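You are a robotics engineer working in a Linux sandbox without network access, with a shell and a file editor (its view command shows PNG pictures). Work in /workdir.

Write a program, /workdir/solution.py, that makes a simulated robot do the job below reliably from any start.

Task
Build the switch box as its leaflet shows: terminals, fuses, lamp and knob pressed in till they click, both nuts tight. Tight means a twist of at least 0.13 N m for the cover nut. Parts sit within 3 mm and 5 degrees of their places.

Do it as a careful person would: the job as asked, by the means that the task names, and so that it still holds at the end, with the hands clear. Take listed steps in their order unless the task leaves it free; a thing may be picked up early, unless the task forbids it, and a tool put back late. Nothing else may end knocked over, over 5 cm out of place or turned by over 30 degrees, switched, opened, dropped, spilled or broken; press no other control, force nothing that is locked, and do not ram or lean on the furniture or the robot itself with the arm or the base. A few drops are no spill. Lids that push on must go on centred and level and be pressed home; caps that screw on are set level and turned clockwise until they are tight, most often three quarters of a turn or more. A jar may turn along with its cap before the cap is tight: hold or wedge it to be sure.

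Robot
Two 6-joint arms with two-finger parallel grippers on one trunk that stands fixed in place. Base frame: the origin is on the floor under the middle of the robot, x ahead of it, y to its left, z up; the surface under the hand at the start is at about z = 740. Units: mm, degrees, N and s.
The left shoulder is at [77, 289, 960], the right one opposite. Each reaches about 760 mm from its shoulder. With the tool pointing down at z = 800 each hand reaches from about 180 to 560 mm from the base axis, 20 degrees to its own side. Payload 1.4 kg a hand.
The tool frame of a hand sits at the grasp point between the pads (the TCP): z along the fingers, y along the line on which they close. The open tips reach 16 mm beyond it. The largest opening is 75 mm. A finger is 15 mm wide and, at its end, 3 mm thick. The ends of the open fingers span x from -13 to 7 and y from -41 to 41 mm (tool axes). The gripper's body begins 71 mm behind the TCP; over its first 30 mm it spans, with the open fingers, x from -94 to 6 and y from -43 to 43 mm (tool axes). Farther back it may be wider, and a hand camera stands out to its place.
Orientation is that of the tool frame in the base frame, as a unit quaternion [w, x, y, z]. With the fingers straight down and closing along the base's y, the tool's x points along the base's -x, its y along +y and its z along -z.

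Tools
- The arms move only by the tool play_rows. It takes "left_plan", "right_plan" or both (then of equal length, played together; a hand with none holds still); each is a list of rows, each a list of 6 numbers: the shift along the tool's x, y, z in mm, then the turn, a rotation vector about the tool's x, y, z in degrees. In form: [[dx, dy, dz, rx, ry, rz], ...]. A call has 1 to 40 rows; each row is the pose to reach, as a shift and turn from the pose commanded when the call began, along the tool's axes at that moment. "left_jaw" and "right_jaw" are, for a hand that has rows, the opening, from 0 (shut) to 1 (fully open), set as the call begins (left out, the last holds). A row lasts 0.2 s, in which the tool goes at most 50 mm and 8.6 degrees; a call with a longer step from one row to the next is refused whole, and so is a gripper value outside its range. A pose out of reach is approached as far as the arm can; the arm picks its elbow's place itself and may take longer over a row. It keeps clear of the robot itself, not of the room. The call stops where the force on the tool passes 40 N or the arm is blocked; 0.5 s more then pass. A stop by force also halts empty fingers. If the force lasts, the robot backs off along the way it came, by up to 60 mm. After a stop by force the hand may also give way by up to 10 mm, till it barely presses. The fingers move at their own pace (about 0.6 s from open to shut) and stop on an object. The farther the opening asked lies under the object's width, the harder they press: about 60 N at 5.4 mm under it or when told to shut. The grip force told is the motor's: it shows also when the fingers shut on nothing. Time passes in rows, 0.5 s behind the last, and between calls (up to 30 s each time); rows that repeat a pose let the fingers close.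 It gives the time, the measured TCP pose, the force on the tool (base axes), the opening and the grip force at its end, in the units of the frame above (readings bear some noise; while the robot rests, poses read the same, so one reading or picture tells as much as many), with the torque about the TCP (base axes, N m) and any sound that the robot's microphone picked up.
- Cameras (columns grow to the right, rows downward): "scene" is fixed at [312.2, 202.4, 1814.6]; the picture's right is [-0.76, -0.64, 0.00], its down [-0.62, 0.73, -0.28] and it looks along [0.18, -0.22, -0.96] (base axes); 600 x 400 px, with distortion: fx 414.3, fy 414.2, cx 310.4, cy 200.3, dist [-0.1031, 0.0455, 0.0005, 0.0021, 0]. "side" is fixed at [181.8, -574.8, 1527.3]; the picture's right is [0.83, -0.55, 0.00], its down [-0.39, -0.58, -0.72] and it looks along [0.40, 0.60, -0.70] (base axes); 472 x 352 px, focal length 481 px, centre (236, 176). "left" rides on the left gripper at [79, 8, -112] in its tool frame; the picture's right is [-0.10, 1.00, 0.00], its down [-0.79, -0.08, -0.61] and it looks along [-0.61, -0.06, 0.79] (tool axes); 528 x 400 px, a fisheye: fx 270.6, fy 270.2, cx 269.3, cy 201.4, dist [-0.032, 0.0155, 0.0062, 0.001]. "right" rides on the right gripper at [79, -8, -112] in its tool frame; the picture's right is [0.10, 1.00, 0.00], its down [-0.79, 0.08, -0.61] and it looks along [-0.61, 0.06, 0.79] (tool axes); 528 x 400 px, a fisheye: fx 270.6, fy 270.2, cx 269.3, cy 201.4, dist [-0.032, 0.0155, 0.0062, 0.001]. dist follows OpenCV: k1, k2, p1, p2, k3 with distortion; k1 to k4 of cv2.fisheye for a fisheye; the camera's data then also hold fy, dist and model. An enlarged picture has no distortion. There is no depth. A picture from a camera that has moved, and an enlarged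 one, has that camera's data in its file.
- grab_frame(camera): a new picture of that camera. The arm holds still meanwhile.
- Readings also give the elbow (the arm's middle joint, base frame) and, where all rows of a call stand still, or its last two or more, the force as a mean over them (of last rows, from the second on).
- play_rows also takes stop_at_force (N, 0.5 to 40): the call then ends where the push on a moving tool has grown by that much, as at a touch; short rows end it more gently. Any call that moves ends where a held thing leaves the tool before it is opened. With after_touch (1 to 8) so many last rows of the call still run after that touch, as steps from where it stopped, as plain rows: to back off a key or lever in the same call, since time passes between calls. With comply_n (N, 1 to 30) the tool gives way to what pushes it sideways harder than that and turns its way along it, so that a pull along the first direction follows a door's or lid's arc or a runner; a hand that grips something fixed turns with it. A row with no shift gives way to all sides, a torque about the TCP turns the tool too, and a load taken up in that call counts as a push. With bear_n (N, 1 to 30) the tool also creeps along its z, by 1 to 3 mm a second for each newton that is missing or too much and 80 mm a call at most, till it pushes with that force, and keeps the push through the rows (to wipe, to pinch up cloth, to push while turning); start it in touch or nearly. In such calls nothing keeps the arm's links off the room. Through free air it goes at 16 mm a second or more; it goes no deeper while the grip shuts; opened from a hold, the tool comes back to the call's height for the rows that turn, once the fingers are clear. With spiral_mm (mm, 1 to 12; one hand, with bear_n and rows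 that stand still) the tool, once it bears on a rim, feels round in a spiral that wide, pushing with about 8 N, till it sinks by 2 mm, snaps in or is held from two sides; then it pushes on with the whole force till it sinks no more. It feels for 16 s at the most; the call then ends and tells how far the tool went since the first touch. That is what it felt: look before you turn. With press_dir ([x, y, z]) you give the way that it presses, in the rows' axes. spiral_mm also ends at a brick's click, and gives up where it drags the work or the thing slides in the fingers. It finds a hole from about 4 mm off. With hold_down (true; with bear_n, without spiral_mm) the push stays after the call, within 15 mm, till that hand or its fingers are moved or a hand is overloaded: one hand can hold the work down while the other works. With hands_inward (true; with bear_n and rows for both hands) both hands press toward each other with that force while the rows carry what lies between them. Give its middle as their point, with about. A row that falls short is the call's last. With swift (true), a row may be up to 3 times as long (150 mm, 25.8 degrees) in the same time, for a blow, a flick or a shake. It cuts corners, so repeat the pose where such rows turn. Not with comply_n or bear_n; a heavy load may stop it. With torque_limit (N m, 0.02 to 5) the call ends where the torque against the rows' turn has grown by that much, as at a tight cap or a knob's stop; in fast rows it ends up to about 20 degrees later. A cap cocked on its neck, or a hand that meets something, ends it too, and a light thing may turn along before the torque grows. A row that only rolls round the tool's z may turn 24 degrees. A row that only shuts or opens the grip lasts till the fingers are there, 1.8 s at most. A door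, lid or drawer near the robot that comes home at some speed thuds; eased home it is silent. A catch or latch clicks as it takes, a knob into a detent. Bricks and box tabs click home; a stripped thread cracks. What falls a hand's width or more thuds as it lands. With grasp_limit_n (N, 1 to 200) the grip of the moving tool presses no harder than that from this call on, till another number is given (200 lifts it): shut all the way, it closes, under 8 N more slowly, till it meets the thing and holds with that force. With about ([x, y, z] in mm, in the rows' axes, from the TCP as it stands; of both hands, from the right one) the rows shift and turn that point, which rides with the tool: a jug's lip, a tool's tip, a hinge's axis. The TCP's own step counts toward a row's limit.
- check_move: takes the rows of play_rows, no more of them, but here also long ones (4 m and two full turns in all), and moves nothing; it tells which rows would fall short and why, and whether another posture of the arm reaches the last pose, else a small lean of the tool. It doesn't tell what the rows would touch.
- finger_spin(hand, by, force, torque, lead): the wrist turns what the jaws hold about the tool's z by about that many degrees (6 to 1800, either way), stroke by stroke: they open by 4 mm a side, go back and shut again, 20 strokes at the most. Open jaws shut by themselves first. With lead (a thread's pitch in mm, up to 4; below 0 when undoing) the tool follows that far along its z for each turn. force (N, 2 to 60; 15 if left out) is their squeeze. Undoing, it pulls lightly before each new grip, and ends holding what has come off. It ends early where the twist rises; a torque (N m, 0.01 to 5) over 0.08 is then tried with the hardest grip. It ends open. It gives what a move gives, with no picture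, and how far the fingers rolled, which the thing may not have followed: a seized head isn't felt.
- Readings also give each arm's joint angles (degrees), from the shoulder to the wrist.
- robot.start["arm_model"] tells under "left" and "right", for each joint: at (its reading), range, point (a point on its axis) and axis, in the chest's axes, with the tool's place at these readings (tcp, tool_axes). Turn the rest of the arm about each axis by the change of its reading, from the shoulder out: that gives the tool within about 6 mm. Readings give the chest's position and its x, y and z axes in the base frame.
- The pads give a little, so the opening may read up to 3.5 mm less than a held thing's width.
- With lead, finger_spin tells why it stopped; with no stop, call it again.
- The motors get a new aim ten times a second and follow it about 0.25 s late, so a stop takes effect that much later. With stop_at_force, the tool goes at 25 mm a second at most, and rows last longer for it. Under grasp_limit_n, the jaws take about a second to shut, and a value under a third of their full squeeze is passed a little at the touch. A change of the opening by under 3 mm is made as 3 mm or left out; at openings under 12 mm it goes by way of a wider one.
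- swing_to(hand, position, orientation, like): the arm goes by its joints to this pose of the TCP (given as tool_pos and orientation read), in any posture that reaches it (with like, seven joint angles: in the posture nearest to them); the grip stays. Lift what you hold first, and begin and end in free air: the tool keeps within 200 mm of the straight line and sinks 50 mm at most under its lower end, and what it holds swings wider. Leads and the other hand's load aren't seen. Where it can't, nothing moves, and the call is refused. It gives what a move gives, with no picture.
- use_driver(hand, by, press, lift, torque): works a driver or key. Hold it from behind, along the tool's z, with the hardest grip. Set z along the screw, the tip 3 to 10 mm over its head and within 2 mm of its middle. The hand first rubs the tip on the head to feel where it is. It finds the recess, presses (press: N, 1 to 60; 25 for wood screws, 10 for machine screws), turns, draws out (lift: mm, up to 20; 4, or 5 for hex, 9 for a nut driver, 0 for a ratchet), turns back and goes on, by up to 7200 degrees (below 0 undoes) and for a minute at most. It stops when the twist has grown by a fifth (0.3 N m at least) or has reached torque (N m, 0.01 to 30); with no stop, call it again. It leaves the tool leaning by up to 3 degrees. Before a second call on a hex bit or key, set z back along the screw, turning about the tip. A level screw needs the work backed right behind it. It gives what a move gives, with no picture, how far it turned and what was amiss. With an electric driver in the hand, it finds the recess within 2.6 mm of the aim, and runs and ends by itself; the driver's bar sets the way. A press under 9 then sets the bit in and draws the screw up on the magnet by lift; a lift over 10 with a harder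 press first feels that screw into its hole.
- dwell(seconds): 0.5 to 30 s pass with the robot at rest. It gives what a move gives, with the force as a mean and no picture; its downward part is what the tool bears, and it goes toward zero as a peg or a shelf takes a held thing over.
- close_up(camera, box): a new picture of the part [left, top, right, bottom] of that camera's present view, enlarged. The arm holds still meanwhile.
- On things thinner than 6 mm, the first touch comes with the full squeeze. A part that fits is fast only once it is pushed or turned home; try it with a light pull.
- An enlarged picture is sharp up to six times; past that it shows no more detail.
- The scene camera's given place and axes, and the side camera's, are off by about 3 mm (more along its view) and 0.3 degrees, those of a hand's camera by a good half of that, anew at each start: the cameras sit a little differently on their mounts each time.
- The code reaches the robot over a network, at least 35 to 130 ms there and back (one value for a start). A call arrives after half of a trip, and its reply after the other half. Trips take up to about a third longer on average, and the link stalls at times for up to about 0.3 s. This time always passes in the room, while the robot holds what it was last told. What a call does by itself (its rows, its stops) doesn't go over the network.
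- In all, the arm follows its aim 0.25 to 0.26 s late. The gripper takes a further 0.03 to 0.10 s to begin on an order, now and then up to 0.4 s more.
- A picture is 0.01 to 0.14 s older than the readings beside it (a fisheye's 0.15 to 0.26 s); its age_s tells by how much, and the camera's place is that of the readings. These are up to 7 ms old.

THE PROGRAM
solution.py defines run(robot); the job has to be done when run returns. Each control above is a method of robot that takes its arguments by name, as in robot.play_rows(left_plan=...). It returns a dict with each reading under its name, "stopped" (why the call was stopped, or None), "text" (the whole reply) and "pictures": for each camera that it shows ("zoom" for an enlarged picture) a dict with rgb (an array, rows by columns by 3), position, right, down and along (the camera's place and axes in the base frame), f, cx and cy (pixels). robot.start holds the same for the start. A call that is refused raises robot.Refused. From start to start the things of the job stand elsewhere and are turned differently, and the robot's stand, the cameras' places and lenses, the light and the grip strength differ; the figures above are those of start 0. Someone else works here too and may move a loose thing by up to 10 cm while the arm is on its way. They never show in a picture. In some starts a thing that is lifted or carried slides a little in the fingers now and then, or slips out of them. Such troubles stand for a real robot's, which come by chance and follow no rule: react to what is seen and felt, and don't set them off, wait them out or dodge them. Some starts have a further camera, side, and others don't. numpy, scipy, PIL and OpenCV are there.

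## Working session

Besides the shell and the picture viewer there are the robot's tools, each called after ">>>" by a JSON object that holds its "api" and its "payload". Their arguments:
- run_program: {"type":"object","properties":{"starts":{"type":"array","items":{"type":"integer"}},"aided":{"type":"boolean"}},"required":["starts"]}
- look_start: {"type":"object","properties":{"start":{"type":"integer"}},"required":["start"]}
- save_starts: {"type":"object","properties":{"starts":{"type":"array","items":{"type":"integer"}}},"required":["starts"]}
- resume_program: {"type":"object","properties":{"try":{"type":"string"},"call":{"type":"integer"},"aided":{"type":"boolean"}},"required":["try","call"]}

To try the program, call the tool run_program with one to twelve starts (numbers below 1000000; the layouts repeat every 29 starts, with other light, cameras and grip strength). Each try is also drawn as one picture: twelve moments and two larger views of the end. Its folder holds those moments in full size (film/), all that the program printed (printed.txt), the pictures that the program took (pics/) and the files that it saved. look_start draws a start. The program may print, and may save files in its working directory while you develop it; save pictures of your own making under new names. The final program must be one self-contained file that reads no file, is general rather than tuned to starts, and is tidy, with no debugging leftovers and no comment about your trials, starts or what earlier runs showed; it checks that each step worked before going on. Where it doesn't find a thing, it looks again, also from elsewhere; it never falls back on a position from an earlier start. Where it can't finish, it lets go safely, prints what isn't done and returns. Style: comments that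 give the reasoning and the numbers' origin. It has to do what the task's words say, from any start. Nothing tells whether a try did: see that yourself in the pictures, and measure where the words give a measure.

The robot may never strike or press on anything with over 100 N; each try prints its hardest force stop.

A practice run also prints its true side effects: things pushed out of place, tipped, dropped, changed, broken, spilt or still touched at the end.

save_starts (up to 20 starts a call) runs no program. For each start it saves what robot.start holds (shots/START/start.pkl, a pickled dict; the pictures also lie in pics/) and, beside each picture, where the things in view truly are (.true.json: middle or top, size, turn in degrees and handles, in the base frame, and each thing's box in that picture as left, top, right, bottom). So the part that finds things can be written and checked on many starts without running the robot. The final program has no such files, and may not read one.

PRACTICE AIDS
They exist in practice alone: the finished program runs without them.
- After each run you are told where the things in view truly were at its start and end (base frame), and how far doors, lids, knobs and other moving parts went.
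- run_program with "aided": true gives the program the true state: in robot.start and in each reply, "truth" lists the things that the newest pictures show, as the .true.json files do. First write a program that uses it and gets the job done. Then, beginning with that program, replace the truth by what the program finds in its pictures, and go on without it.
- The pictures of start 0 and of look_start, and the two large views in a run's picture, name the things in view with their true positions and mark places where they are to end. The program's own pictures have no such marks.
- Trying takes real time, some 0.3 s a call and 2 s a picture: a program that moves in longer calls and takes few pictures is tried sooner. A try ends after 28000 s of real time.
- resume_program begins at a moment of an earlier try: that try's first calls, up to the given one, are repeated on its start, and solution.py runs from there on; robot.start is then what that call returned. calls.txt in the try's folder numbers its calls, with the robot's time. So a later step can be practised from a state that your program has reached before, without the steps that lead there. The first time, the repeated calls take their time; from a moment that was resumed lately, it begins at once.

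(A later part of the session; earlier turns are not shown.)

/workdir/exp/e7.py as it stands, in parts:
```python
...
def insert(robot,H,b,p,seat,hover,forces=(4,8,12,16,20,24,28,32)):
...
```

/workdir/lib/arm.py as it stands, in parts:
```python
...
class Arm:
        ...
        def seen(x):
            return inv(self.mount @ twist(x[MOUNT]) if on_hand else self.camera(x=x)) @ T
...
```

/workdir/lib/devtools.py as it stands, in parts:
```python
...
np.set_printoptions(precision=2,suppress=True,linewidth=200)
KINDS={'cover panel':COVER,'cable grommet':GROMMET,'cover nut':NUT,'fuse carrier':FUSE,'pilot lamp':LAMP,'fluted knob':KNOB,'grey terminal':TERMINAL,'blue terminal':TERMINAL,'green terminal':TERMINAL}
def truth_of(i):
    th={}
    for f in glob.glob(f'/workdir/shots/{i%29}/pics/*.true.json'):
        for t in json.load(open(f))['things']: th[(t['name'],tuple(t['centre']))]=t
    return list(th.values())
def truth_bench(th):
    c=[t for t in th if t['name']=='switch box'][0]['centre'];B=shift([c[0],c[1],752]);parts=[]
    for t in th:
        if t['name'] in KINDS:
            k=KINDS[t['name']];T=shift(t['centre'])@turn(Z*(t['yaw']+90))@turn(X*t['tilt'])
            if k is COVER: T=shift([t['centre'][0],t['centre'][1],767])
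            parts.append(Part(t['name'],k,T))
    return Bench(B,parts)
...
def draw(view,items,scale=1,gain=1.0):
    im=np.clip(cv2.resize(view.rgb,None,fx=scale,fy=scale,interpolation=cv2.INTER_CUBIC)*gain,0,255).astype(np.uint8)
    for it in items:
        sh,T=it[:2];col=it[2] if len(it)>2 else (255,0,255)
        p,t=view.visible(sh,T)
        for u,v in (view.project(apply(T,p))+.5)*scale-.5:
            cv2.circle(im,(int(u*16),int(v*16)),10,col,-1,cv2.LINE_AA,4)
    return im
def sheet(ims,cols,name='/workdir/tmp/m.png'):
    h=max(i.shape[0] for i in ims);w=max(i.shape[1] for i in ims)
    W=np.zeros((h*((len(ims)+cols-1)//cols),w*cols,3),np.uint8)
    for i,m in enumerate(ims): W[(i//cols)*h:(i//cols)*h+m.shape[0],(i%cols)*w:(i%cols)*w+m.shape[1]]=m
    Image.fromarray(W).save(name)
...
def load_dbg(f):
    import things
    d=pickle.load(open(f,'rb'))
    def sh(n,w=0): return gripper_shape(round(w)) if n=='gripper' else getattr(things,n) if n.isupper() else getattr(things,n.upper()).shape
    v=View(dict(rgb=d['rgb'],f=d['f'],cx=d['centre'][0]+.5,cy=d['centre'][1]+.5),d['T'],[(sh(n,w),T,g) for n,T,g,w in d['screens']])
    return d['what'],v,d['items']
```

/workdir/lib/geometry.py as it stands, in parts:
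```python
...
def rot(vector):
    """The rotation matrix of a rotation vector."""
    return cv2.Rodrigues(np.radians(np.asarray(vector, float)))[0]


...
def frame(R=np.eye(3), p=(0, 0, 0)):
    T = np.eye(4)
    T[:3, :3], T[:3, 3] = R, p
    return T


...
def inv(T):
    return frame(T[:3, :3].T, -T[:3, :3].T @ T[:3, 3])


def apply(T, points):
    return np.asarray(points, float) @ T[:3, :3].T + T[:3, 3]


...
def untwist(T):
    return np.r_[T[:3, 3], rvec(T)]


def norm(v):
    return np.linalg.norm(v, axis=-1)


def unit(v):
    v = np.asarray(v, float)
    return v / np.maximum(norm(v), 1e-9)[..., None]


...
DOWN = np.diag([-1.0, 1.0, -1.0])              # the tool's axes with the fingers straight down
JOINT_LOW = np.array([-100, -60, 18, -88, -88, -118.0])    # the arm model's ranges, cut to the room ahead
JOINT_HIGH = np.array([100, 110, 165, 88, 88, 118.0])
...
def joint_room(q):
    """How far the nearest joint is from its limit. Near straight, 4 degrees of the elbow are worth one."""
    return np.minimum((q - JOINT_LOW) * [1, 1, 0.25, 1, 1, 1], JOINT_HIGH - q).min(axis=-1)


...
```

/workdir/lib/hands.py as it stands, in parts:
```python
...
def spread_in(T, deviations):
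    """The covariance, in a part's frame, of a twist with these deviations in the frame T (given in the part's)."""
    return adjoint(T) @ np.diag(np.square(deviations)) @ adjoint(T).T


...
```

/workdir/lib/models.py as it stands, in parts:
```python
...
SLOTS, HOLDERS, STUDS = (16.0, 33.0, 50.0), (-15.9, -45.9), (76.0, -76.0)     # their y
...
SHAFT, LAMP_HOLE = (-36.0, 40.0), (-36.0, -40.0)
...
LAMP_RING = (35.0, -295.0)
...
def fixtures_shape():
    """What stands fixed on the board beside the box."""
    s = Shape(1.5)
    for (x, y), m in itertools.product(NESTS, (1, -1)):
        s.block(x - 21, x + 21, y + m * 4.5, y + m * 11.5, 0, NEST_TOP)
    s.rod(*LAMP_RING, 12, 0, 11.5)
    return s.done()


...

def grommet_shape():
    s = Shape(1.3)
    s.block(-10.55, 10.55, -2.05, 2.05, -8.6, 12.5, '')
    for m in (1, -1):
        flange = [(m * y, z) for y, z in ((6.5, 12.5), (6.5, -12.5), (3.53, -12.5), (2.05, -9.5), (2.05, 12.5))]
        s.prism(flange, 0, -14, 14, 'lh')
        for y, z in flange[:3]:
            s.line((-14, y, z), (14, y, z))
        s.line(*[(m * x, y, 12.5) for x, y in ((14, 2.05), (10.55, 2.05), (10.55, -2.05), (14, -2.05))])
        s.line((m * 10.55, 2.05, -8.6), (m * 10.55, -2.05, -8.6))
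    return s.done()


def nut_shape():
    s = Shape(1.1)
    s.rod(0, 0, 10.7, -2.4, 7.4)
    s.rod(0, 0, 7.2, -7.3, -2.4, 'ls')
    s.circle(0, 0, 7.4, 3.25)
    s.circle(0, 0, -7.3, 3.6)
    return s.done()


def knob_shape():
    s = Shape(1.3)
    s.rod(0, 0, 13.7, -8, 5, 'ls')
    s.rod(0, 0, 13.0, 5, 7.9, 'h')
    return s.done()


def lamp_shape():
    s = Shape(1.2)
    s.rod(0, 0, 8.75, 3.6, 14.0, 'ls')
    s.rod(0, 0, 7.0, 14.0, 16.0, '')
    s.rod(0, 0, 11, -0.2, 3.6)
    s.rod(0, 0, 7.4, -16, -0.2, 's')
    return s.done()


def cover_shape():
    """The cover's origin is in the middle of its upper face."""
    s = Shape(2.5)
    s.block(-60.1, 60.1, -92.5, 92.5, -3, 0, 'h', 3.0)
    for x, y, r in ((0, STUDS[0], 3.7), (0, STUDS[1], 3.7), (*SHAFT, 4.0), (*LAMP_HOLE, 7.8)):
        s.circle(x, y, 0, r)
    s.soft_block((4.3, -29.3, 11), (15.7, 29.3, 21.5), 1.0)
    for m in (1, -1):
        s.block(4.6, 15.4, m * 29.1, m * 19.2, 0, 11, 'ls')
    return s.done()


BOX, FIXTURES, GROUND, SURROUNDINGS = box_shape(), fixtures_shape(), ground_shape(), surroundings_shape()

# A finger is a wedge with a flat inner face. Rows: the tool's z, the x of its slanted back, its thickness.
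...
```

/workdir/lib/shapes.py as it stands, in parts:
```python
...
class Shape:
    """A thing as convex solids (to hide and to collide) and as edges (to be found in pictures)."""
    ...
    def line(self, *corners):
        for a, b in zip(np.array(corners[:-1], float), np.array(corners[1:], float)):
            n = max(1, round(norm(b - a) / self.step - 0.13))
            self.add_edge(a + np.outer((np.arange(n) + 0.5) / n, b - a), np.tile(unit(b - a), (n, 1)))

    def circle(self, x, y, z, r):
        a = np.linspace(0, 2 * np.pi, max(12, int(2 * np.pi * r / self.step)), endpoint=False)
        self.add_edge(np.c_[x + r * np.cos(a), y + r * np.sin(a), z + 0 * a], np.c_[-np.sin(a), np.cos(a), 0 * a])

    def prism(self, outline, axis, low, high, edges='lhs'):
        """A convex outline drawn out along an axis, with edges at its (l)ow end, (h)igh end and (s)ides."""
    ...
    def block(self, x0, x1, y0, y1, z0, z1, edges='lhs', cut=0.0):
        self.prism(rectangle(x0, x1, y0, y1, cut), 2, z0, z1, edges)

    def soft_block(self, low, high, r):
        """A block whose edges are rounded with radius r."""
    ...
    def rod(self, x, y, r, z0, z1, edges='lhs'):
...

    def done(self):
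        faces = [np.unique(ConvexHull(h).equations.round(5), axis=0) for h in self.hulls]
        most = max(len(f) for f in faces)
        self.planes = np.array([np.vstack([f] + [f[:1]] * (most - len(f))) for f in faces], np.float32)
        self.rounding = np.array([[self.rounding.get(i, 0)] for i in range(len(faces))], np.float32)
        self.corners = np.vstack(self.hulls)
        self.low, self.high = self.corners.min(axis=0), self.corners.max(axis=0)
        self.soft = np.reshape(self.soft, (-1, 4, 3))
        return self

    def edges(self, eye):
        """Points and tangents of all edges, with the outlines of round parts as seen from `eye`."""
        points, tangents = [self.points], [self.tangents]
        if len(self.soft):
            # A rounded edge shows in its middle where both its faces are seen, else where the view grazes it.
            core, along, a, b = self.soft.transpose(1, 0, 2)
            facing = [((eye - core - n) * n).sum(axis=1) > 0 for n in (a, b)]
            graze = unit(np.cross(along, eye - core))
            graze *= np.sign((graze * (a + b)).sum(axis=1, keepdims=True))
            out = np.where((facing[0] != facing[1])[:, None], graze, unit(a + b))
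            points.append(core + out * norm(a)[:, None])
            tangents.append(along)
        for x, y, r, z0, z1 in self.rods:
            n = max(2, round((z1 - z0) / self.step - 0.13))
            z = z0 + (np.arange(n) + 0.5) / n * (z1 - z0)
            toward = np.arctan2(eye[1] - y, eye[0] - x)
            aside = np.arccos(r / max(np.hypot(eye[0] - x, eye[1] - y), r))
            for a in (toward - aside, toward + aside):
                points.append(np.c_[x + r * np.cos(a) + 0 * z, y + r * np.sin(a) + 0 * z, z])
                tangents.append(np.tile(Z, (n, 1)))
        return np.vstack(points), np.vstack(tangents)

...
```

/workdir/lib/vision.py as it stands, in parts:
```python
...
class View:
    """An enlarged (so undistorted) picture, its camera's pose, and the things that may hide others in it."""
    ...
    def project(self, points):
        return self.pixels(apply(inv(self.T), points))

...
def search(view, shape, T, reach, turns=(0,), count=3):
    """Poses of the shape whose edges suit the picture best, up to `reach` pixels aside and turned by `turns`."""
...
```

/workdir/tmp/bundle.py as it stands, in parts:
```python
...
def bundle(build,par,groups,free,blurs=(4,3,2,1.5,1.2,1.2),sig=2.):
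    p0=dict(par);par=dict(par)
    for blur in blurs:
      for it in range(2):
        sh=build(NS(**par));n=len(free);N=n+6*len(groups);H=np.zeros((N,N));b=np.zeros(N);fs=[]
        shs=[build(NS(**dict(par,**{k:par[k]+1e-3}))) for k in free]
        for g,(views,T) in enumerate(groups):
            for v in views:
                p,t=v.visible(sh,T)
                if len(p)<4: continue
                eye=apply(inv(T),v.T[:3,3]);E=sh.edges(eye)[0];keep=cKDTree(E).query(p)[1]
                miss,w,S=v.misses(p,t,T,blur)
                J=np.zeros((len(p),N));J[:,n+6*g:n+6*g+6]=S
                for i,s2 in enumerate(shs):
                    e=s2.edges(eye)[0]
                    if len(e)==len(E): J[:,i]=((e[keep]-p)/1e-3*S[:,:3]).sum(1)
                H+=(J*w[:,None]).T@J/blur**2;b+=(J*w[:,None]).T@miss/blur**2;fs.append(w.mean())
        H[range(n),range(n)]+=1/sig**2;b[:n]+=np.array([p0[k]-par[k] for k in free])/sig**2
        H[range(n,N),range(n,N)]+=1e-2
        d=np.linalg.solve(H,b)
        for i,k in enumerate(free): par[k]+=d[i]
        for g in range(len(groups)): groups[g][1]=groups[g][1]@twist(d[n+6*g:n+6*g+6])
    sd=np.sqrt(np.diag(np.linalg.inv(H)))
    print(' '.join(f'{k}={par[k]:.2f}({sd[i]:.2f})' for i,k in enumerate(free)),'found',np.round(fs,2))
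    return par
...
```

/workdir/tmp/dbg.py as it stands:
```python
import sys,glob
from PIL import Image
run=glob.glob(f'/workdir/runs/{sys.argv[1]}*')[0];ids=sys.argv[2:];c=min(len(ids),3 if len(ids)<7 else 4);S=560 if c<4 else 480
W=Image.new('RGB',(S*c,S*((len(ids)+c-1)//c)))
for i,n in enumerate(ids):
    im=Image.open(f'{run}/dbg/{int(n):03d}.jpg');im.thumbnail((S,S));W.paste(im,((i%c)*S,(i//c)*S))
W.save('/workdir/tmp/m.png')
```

View /workdir/tmp/m.png

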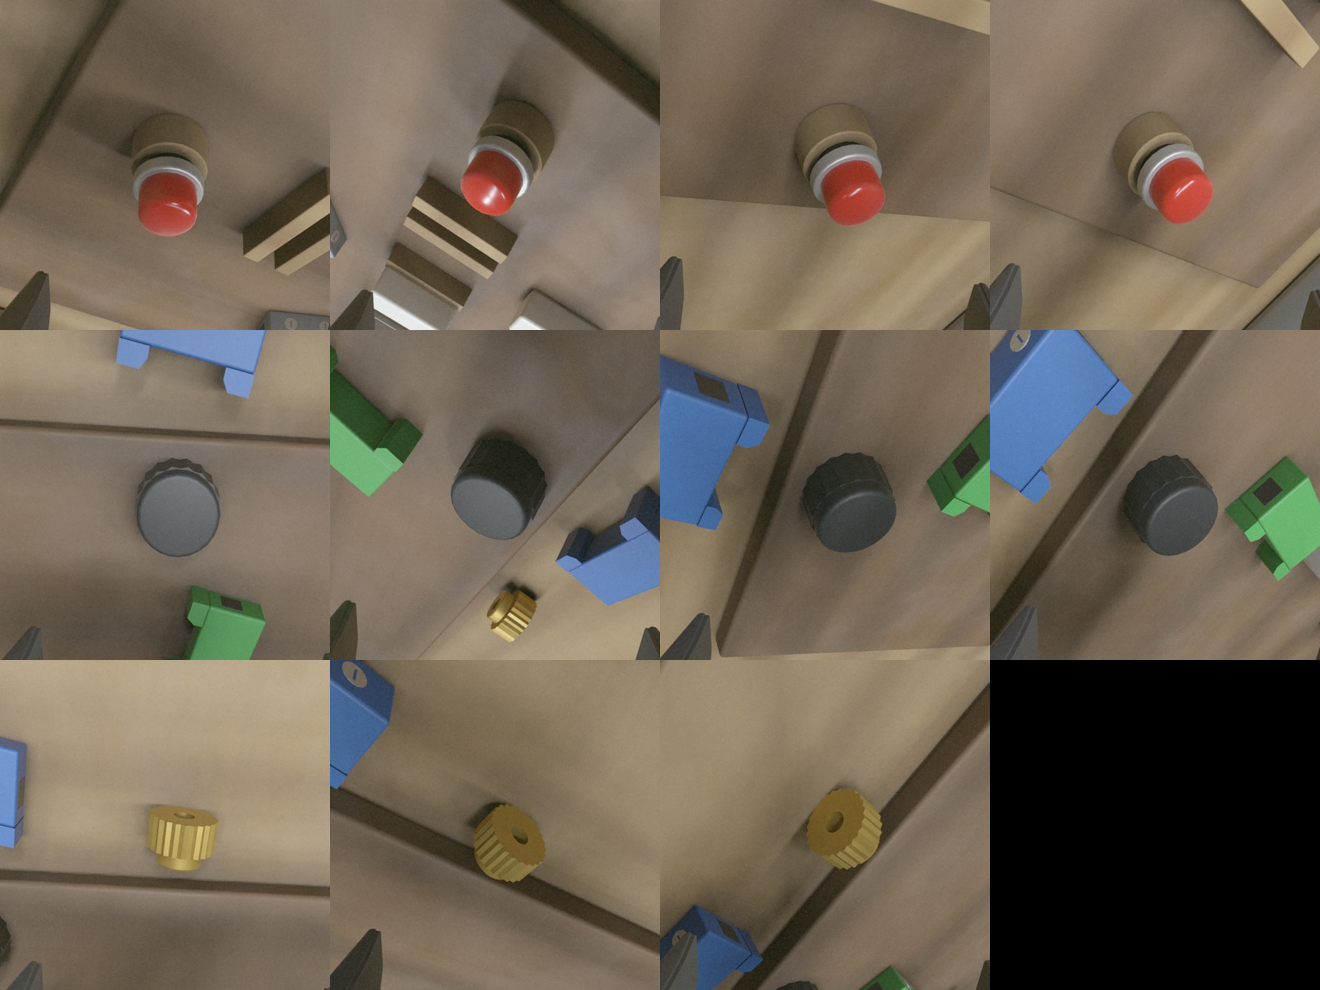

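```bash
cd /workdir; python3 - <<'E'
s=open('lib/shapes.py').read()
s=s.replace('''    def done(self):''','''    def dome(self, r, z0, z1, rounding):
        """A rod round the z axis whose upper edge is rounded."""
        self.rods.append((0, 0, r, z0, z1 - rounding))
        outs = np.array([rot(Z * a) @ X for a in np.arange(0, 360, 360 / int(2 * np.pi * r / self.step))])
        self.soft += [[out * (r - rounding) + Z * (z1 - rounding), np.cross(Z, out), out * rounding, Z * rounding]
                      for out in outs]
        rings = ((r, z0), (r, z1 - rounding), (r - 0.3 * rounding, z1 - 0.3 * rounding), (r - rounding, z1))
        self.hulls.append(np.array([rot(Z * a) @ (x, 0, z) for x, z in rings for a in range(0, 360, 30)]))

    def done(self):''')
s=s.replace('''            # A rounded edge shows in its middle where both its faces are seen, else where the view grazes it.
''','''            # A rounded edge shows where the view grazes it; a tight one also between two faces that are seen.
''')
s=s.replace("out = np.where((facing[0] != facing[1])[:, None], graze, unit(a + b))","out = np.where((facing[0] != facing[1])[:, None], graze, unit(a + b) * (norm(a) < 1.6)[:, None])")
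open('lib/shapes.py','w').write(s)
s=open('tmp/bundle.py').read()
s=s.replace("for g,(views,T) in enumerate(groups):","for g,(views,T,*_) in enumerate(groups):")
s=s.replace("        H[range(n,N),range(n,N)]+=1e-2\n","""        H[range(n,N),range(n,N)]+=1e-2
        for g,G in enumerate(groups):
            if len(G)>2:
                K=np.linalg.inv(G[3])*4;sl=slice(n+6*g,n+6*g+6);H[sl,sl]+=K;b[sl]-=K@untwist(inv(G[2])@G[1])
""")
s=s.replace("'found',np.round(fs,2))","'found',np.round(np.mean(fs),2),np.round(fs[-6:],2))")
s+='''
def scenes():
    for f in sorted(glob.glob('/workdir/runs/*/scene.pkl'),key=lambda f:int(f.split('start')[1].split('/')[0])):
        d=pickle.load(open(f,'rb'));n=int(f.split('start')[1].split('/')[0])
        yield n,[View(v,v['T']) for v in d['views']],truth_of(n)
'''
open('tmp/bundle.py','w').write(s)
E
cat > tmp/f2.py <<'E'
from bundle import *
from hands import spread_in
def groups(name,shape,lie=0):
    G=[]
    for n,(v0,v),th in scenes():
        b=truth_bench(th)
        for p,t in zip(b.parts,[t for t in th if t['name'] in KINDS]):
            if name in p.name and t['tilt']==lie and len(G)<22:
                uv=v.project(p.T[:3,3]).astype(int);r=int(p.kind.radius*2+45);x0,y0=np.maximum(uv-r,0)
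                w=View(dict(rgb=v.rgb[y0:y0+2*r,x0:x0+2*r],f=v.f,cx=v.centre[0]+.5-x0,cy=v.centre[1]+.5-y0),v.T)
                S=spread_in(frame(p.T[:3,:3].T),(6,6,5,.4,.4,2))
                f=max((Fit([w],shape,s,S,prior=p.T) for s in search(w,shape,p.T,30)),key=lambda f:f.found)
                if f.found>.6: G.append([[w],f.T,p.T,S])
    for f in sorted(glob.glob('/workdir/runs/01[46]_start5/dbg/*.pkl')):
        what,v,items=load_dbg(f)
        if what=='refit' and items[0][0] in name.replace('cover n','n').replace('cover p','cover'):
            T=items[0][1];S=spread_in(frame(T[:3,:3].T),(6,6,3,.3,.3,2));G.append([[v],T,T,S])
    return G
def lamp(p):
    s=Shape(1.2);s.dome(p.r,p.b1,16,p.rho);s.circle(0,0,p.b1,p.r);s.dome(p.R,p.b0,p.b1,p.rb);s.circle(0,0,p.b0,p.R);s.rod(0,0,7.4,-16,p.b0,'s');return s.done()
def knob(p):
    s=Shape(1.3);s.rod(0,0,p.R,-8,p.h,'ls');s.dome(p.r,p.h,p.top,p.rho);return s.done()
def nut(p):
    s=Shape(1.1);s.rod(0,0,p.R,p.z0,7.4);s.rod(0,0,7.2,-7.3,p.z0,'ls');s.circle(0,0,7.4,p.r);return s.done()
def grom(p):
    s = Shape(1.3)
    s.block(-p.c,p.c,-p.g,p.g,p.cz,p.H,'')
    for m in (1, -1):
        o=[(m*y,z) for y,z in((p.W,p.H),(p.W,-p.H),(3.53,-p.H),(p.g,-9.5),(p.g,p.H))]
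        s.prism(o,0,-p.L,p.L,'lh')
        for y,z in o[:3]: s.line((-p.L,y,z),(p.L,y,z))
        s.line((m*p.L,p.g,p.H),(m*p.c,p.g,p.H),(m*p.c,-p.g,p.H),(m*p.L,-p.g,p.H));s.line((m*p.c,p.g,p.cz),(m*p.c,-p.g,p.cz))
    return s.done()
def cover(p):
    s=Shape(2.5);s.block(-p.X,p.X,-p.Y,p.Y,-3,0,'h',p.cut)
    for x,y,r in ((0,p.sy,p.sr),(0,-p.sy,p.sr),(p.kx,p.ky,p.kr),(p.kx,-p.ky,p.lr),(p.hx,p.hy,p.hr),(p.hx,p.hy+p.hd,p.hr),(p.hx,p.hy-p.hd,p.hr)): s.circle(x,y,0,r)
    for m in(1,-1): s.line((p.tx+m*p.tw,p.ty-7,0),(p.tx+m*p.tw,p.ty+7,0))
    s.soft_block((p.x0,-p.y1,11),(p.x1,p.y1,p.top),1.0)
    for m in (1, -1): s.block(4.6,15.4,m*29.1,m*19.2,0,11,'ls')
    return s.done()
jobs=dict(lamp=('pilot lamp',lamp,dict(r=8.7,rho=4.5,b1=3.6,b0=-.2,R=11,rb=.8)),knob=('fluted knob',knob,dict(R=13.6,h=3,r=13,rho=1.5,top=8)),
 nut=('cover nut',nut,dict(R=10.7,z0=-2.4,r=3.25)),grom=('cable grommet',grom,dict(c=10.55,g=2.05,cz=-8.6,H=12.5,W=6.5,L=14)),
 cover=('cover panel',cover,dict(X=60.1,Y=92.5,cut=3,sy=76,sr=3.7,kx=-36,ky=40,kr=4,lr=7.8,hx=45,hy=18,hd=11,hr=1.8,tx=38.5,ty=68,tw=2.5,x0=4.3,x1=15.7,y1=29.3,top=21.5)))
for j in sys.argv[1:]:
    name,build,par=jobs[j];G=groups(name,build(NS(**par)));print(j,len(G))
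    free=[k for k in par if k not in('rb',) and not(j=='knob' and k in('h','rho'))]
    par=bundle(build,par,G,free,blurs=(3,2,1.5,1.2))
    print('dz',np.array([(g[1]-g[2])[2,3] for g in G]).round(1))
    sh=build(NS(**par));ims=[]
    for g in G[:2]+G[-2:]:
        v=g[0][0];uv=v.project(apply(g[1],sh.corners));c=(uv.min(0)+uv.max(0))/2;h=np.ptp(uv,axis=0).max()/2*1.15;S=350;k=S/2/h
        v2=View(dict(rgb=cv2.warpAffine(v.rgb,np.array([[k,0,S/2-k*c[0]],[0,k,S/2-k*c[1]]]),(S,S),flags=cv2.INTER_CUBIC),f=v.f*k,cx=(v.centre[0]-c[0])*k+S/2+.5,cy=(v.centre[1]-c[1])*k+S/2+.5),v.T,v.screens)
        ims.append(draw(v2,[(sh,g[1],(0,255,255))],1,1.3))
    globals().setdefault('ALL',[]).extend(ims)
sheet(ALL,4)
E
cd tmp; time python3 f2.py lamp knob nut grom cover
```

```text
lamp 24
r=8.74(0.02) rho=3.94(0.70) b1=3.43(0.56) b0=2.32(0.56) R=10.59(0.02) found 0.84 [0.92 0.89 0.91 0.83 0.58 0.66]
dz [-0.7  2.2  1.  -2.6 -1.9  1.5 -2.3  0.2 -0.  -0.4  2.3 -0.5 -0.2  1.8 -0.5 -1.  -1.3  0.7 -0.2 -1.3 -0.9  1.7  1.5  0. ]
knob 24
R=13.79(0.02) r=13.06(0.02) top=7.36(0.12) found 0.88 [0.91 0.91 0.92 0.9  0.68 0.64]
dz [ 0.4  1.8  0.2 -1.6 -2.1  1.6 -1.4  0.7  0.4 -0.6  0.2 -0.4  0.8 -0.4 -0.7 -0.9  0.9  0.6 -0.6 -1.3  2.  -1.6  1.1  3.6]
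nut 23
R=10.63(0.01) z0=-2.35(0.08) r=3.17(0.02) found 0.88 [0.9  0.92 0.89 0.91 0.92 0.59]
dz [ 0.2  0.5  1.6 -0.1  0.6 -0.4 -1.8 -0.4  0.6  0.6  0.8 -1.1 -0.1  0.5 -0.9 -0.4  0.2 -0.1  1.6  0.5 -0.1 -0.1  1.9]
grom 26
c=10.57(0.04) g=2.02(0.01) cz=-8.67(0.15) H=12.60(0.05) W=6.54(0.01) L=14.02(0.02) found 0.88 [0.93 0.96 0.83 0.77 0.77 0.89]
dz [-0.1  0.4  0.4  1.2  0.5  0.1 -0.6 -0.9  0.1  1.1  0.3  0.6 -0.8 -0.1 -0.5 -0.1 -0.4  0.9 -0.8  1.2  0.2  0.1 -0.6 -0.3 -0.6 -0.6]
cover 24
X=59.84(0.03) Y=92.24(0.04) cut=3.05(0.06) sy=75.88(0.05) sr=3.69(0.03) kx=-35.96(0.04) ky=39.97(0.04) kr=4.13(0.04) lr=7.78(0.03) hx=44.92(0.04) hy=18.76(0.04) hd=10.98(0.04) hr=1.61(0.02) tx=38.63(0.05) ty=68.00(2.00) tw=2.74(0.04) x0=4.20(0.03) x1=15.27(0.04) y1=29.73(0.03) top=23.11(0.08) found 0.94 [0.94 0.95 0.93 0.96 0.92 0.93]
dz [ 1.7  5.7 -1.5 -3.4 -1.3  0.8  0.9 -0.2 -2.  -0.9  1.4  1.4 -2.9 -2.5 -0.1 -3.4 -3.9 -1.2  4.9 -5.2 -8.4  1.   0.1  0.2]
real	0m11.256s
user	0m14.136s
sys	0m0.805s
```

View /workdir/tmp/m.png

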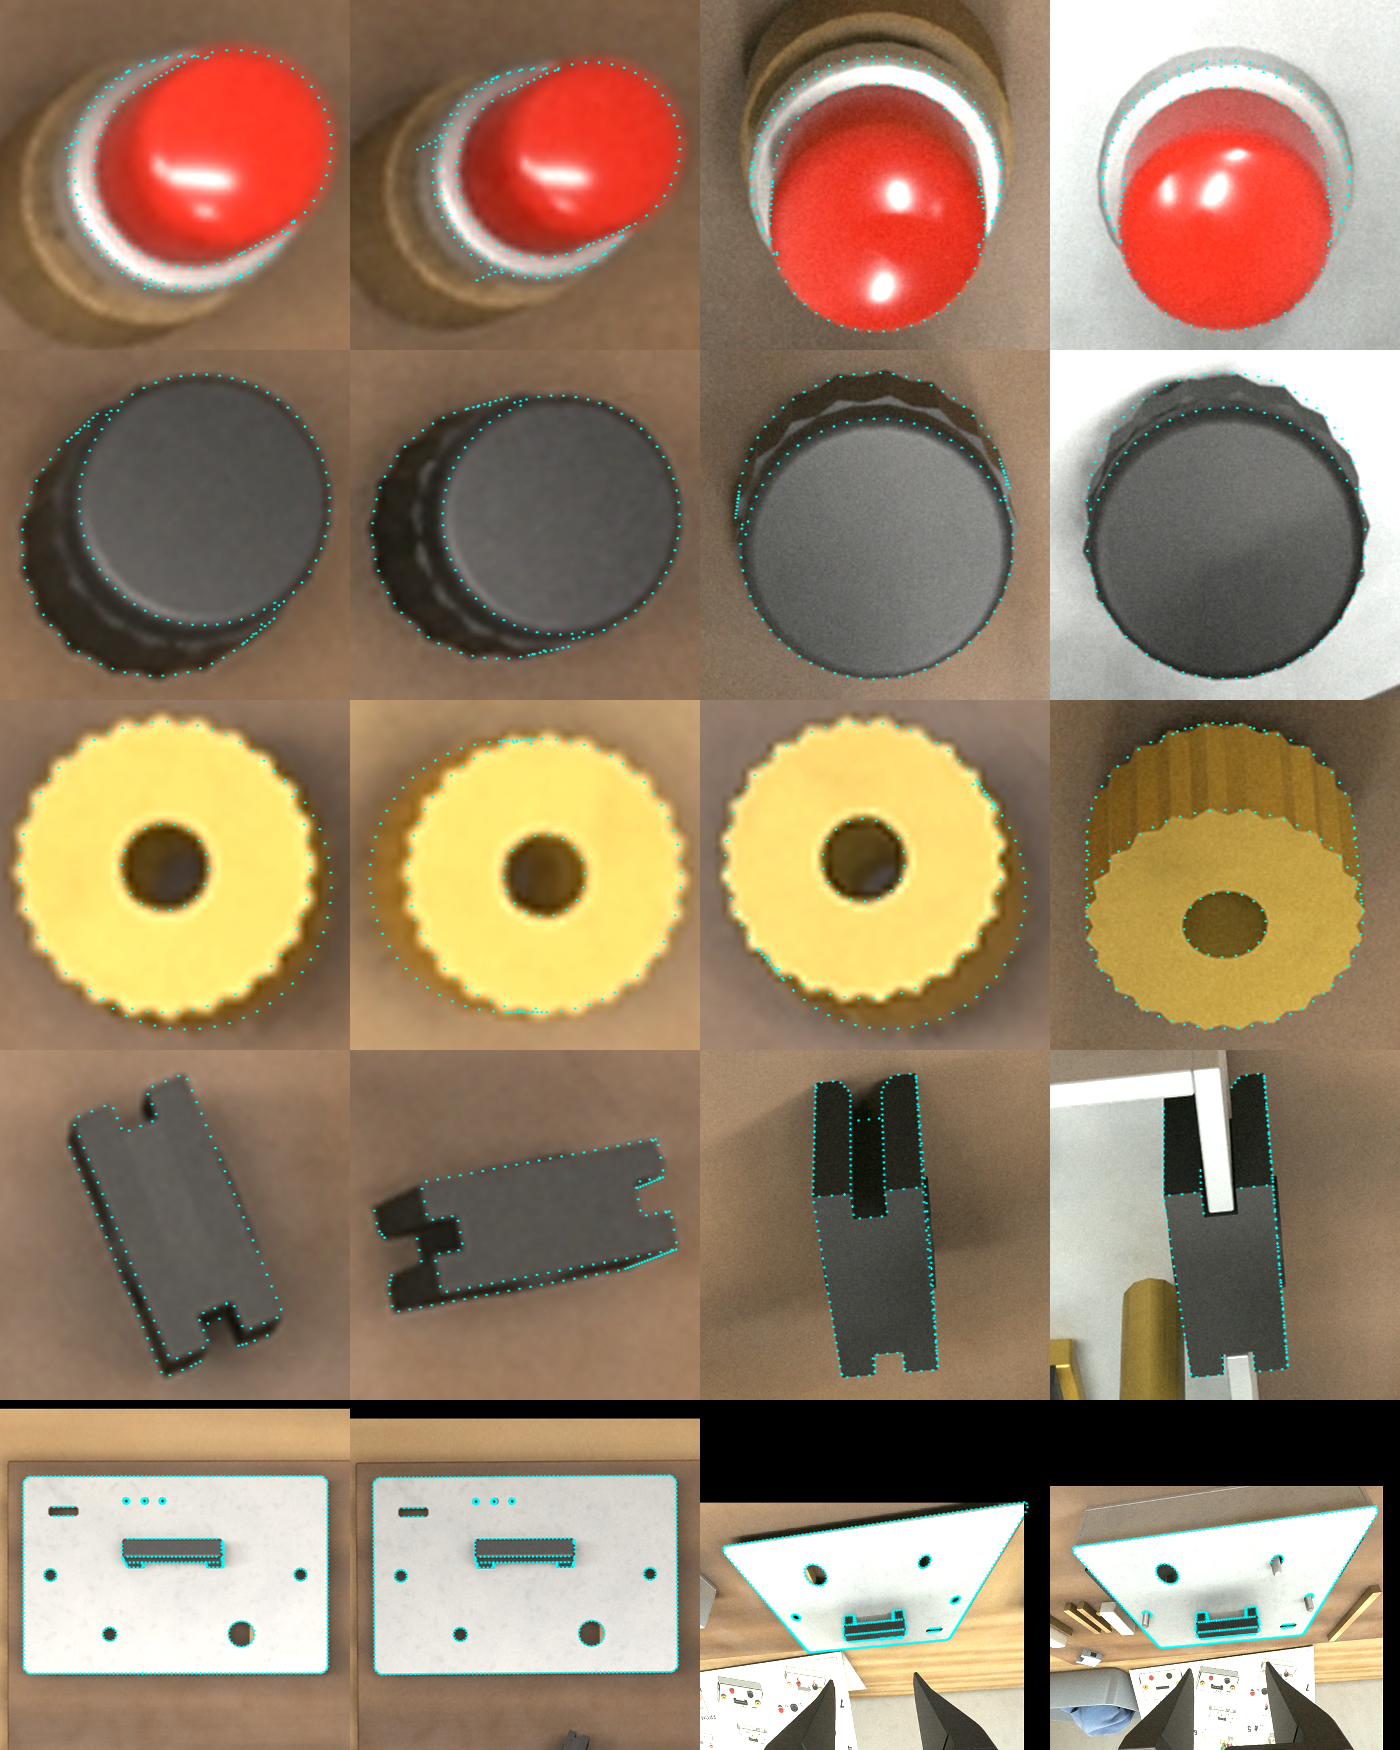

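```bash
cd /workdir; sed -i 's/(norm(a) < 1.6)/(norm(a) < 2.6)/' lib/shapes.py; cd tmp; python3 - <<'E'
s=open('f2.py').read()
s=s.replace("s.dome(p.R,p.b0,p.b1,p.rb);s.circle(0,0,p.b0,p.R);s.rod(0,0,7.4,-16,p.b0,'s')","s.rod(0,0,p.R,p.b0,p.b1-.5,'ls');s.rod(0,0,7.4,-16,p.b0,'')").replace("k in('h','rho')","k in('h','top')").replace("rho=1.5,top=8","rho=2,top=8").replace("b0=-.2,R=11","b0=0,R=10.9")
open('f2.py','w').write(s)
E
python3 f2.py lamp knob
cd ..; python3 - <<'E'
import re
s=open('lib/models.py').read()
def sub(name,body):
    global s
    s,n=re.subn(r'def %s\(\):\n(?:    .*\n|\n(?=    ))+'%name,body,s);assert n==1,name
sub('grommet_shape','''def grommet_shape():
    s = Shape(1.3)
    s.block(-10.6, 10.6, -2.02, 2.02, -8.7, 12.6, '')
    for m in (1, -1):
        flange = [(m * y, z) for y, z in ((6.55, 12.6), (6.55, -12.6), (3.53, -12.6), (2.02, -9.6), (2.02, 12.6))]
        s.prism(flange, 0, -14.05, 14.05, 'lh')
        for y, z in flange[:3]:
            s.line((-14.05, y, z), (14.05, y, z))
        s.line(*[(m * x, y, 12.6) for x, y in ((14.05, 2.02), (10.6, 2.02), (10.6, -2.02), (14.05, -2.02))])
        s.line((m * 10.6, 2.02, -8.7), (m * 10.6, -2.02, -8.7))
    return s.done()
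''')
sub('nut_shape','''def nut_shape():
    s = Shape(1.1)
    s.rod(0, 0, 10.7, -2.35, 7.4)
    s.rod(0, 0, 7.2, -7.3, -2.35, 'ls')
    s.circle(0, 0, 7.4, 3.2)
    s.circle(0, 0, -7.3, 3.6)
    return s.done()
''')
sub('knob_shape','''def knob_shape():
    s = Shape(1.3)
    s.rod(0, 0, 13.8, -8, 3, 'ls')
    s.dome(13.1, 3, 8, 2.0)
    return s.done()
''')
sub('lamp_shape','''def lamp_shape():
    s = Shape(1.0)
    s.dome(8.75, 3.5, 16, 4.0)
    s.circle(0, 0, 3.5, 8.75)
    s.rod(0, 0, 10.9, 0, 3, 'ls')
    s.rod(0, 0, 7.4, -16, 0, 'ls')
    return s.done()
''')
sub('cover_shape','''def cover_shape():
    """The cover's origin is in the middle of its upper face."""
    s = Shape(2.0)
    s.block(-59.95, 59.95, -92.4, 92.4, -3, 0, 'h', 3.0)
    holes = [(0, y, 3.7) for y in STUDS] + [(45, y, 1.6) for y in (7.8, 18.8, 29.8)]
    for x, y, r in holes + [(*SHAFT, 4.1), (*LAMP_HOLE, 7.8)]:
        s.circle(x, y, 0, r)
    for x in (35.9, 41.4):          # a slot
        s.line((x, 62, 0), (x, 74, 0))
    s.block(4, 16, -30, 30, 11, 21.5, '')       # the handle
    for m in (1, -1):
        s.block(4.6, 15.4, m * 29.1, m * 19.2, 0, 11, 'l')
    return s.done()
''')
s=s.replace('''    s.rod(*LAMP_RING, 12, 0, 11.5)
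''','''    s.rod(*LAMP_RING, 12, 0, 11.5)
''')
open('lib/models.py','w').write(s)
s=open('lib/geometry.py').read()
s=s.replace("JOINT_LOW = np.array([-100, -60, 18, -88, -88, -118.0])    # the arm model's ranges, cut to the room ahead","# The arm model's ranges, cut to the room ahead. The arm is straight at an elbow of 14 and stops following at 24.\nJOINT_LOW = np.array([-100, -60, 24, -88, -88, -118.0])")
s=s.replace("Near straight, 4 degrees of the elbow are worth one.","Near straight, the elbow's degrees are worth less.").replace("[1, 1, 0.25, 1, 1, 1]","[1, 1, 0.3, 1, 1, 1]")
open('lib/geometry.py','w').write(s)
E
python3 tmp/dbg.py 016 44 37 >/dev/null; python3 -c "
import sys;sys.path.insert(0,'/workdir/tmp')
from bundle import *
n,(v0,v),th=next(scenes())
b=truth_bench(th);T=b.cover.T
f=Fit([v],COVER.shape,search(v,COVER.shape,T,40)[0],(6,6,5,.4,.4,2));print(f.found)
w,v,it=load_dbg('/workdir/runs/016_start5/dbg/044.pkl')
# plane view of the place where the cover lay
w,v,it=load_dbg('/workdir/runs/016_start5/dbg/044.pkl');print(v.rgb.shape)
"
```

```text
lamp 24
r=8.81(0.02) rho=4.19(0.71) b1=3.94(0.55) b0=2.83(0.56) R=10.42(0.02) found 0.94 [0.96 0.97 0.97 0.94 0.78 0.72]
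dz [-0.4  1.9  0.9 -2.4 -1.4  1.  -2.1  0.4 -0.9  0.1  2.2 -0.4  0.1  1.8 -0.2 -1.3 -0.8 -0.1 -0.1 -1.  -0.2  1.6  2.2  0.1]
knob 24
R=13.71(0.02) r=13.10(0.03) rho=1.75(0.13) found 0.88 [0.9  0.91 0.9  0.9  0.67 0.64]
dz [-0.   1.6 -0.  -1.7 -2.1  1.5 -1.5  0.6 -0.  -0.8  0.1 -0.3  0.9 -0.3 -1.1 -0.9  0.6  0.5 -0.6 -1.2  1.8 -1.7  0.7  3.2]
0.9785376778463718
(528, 528, 3)
```

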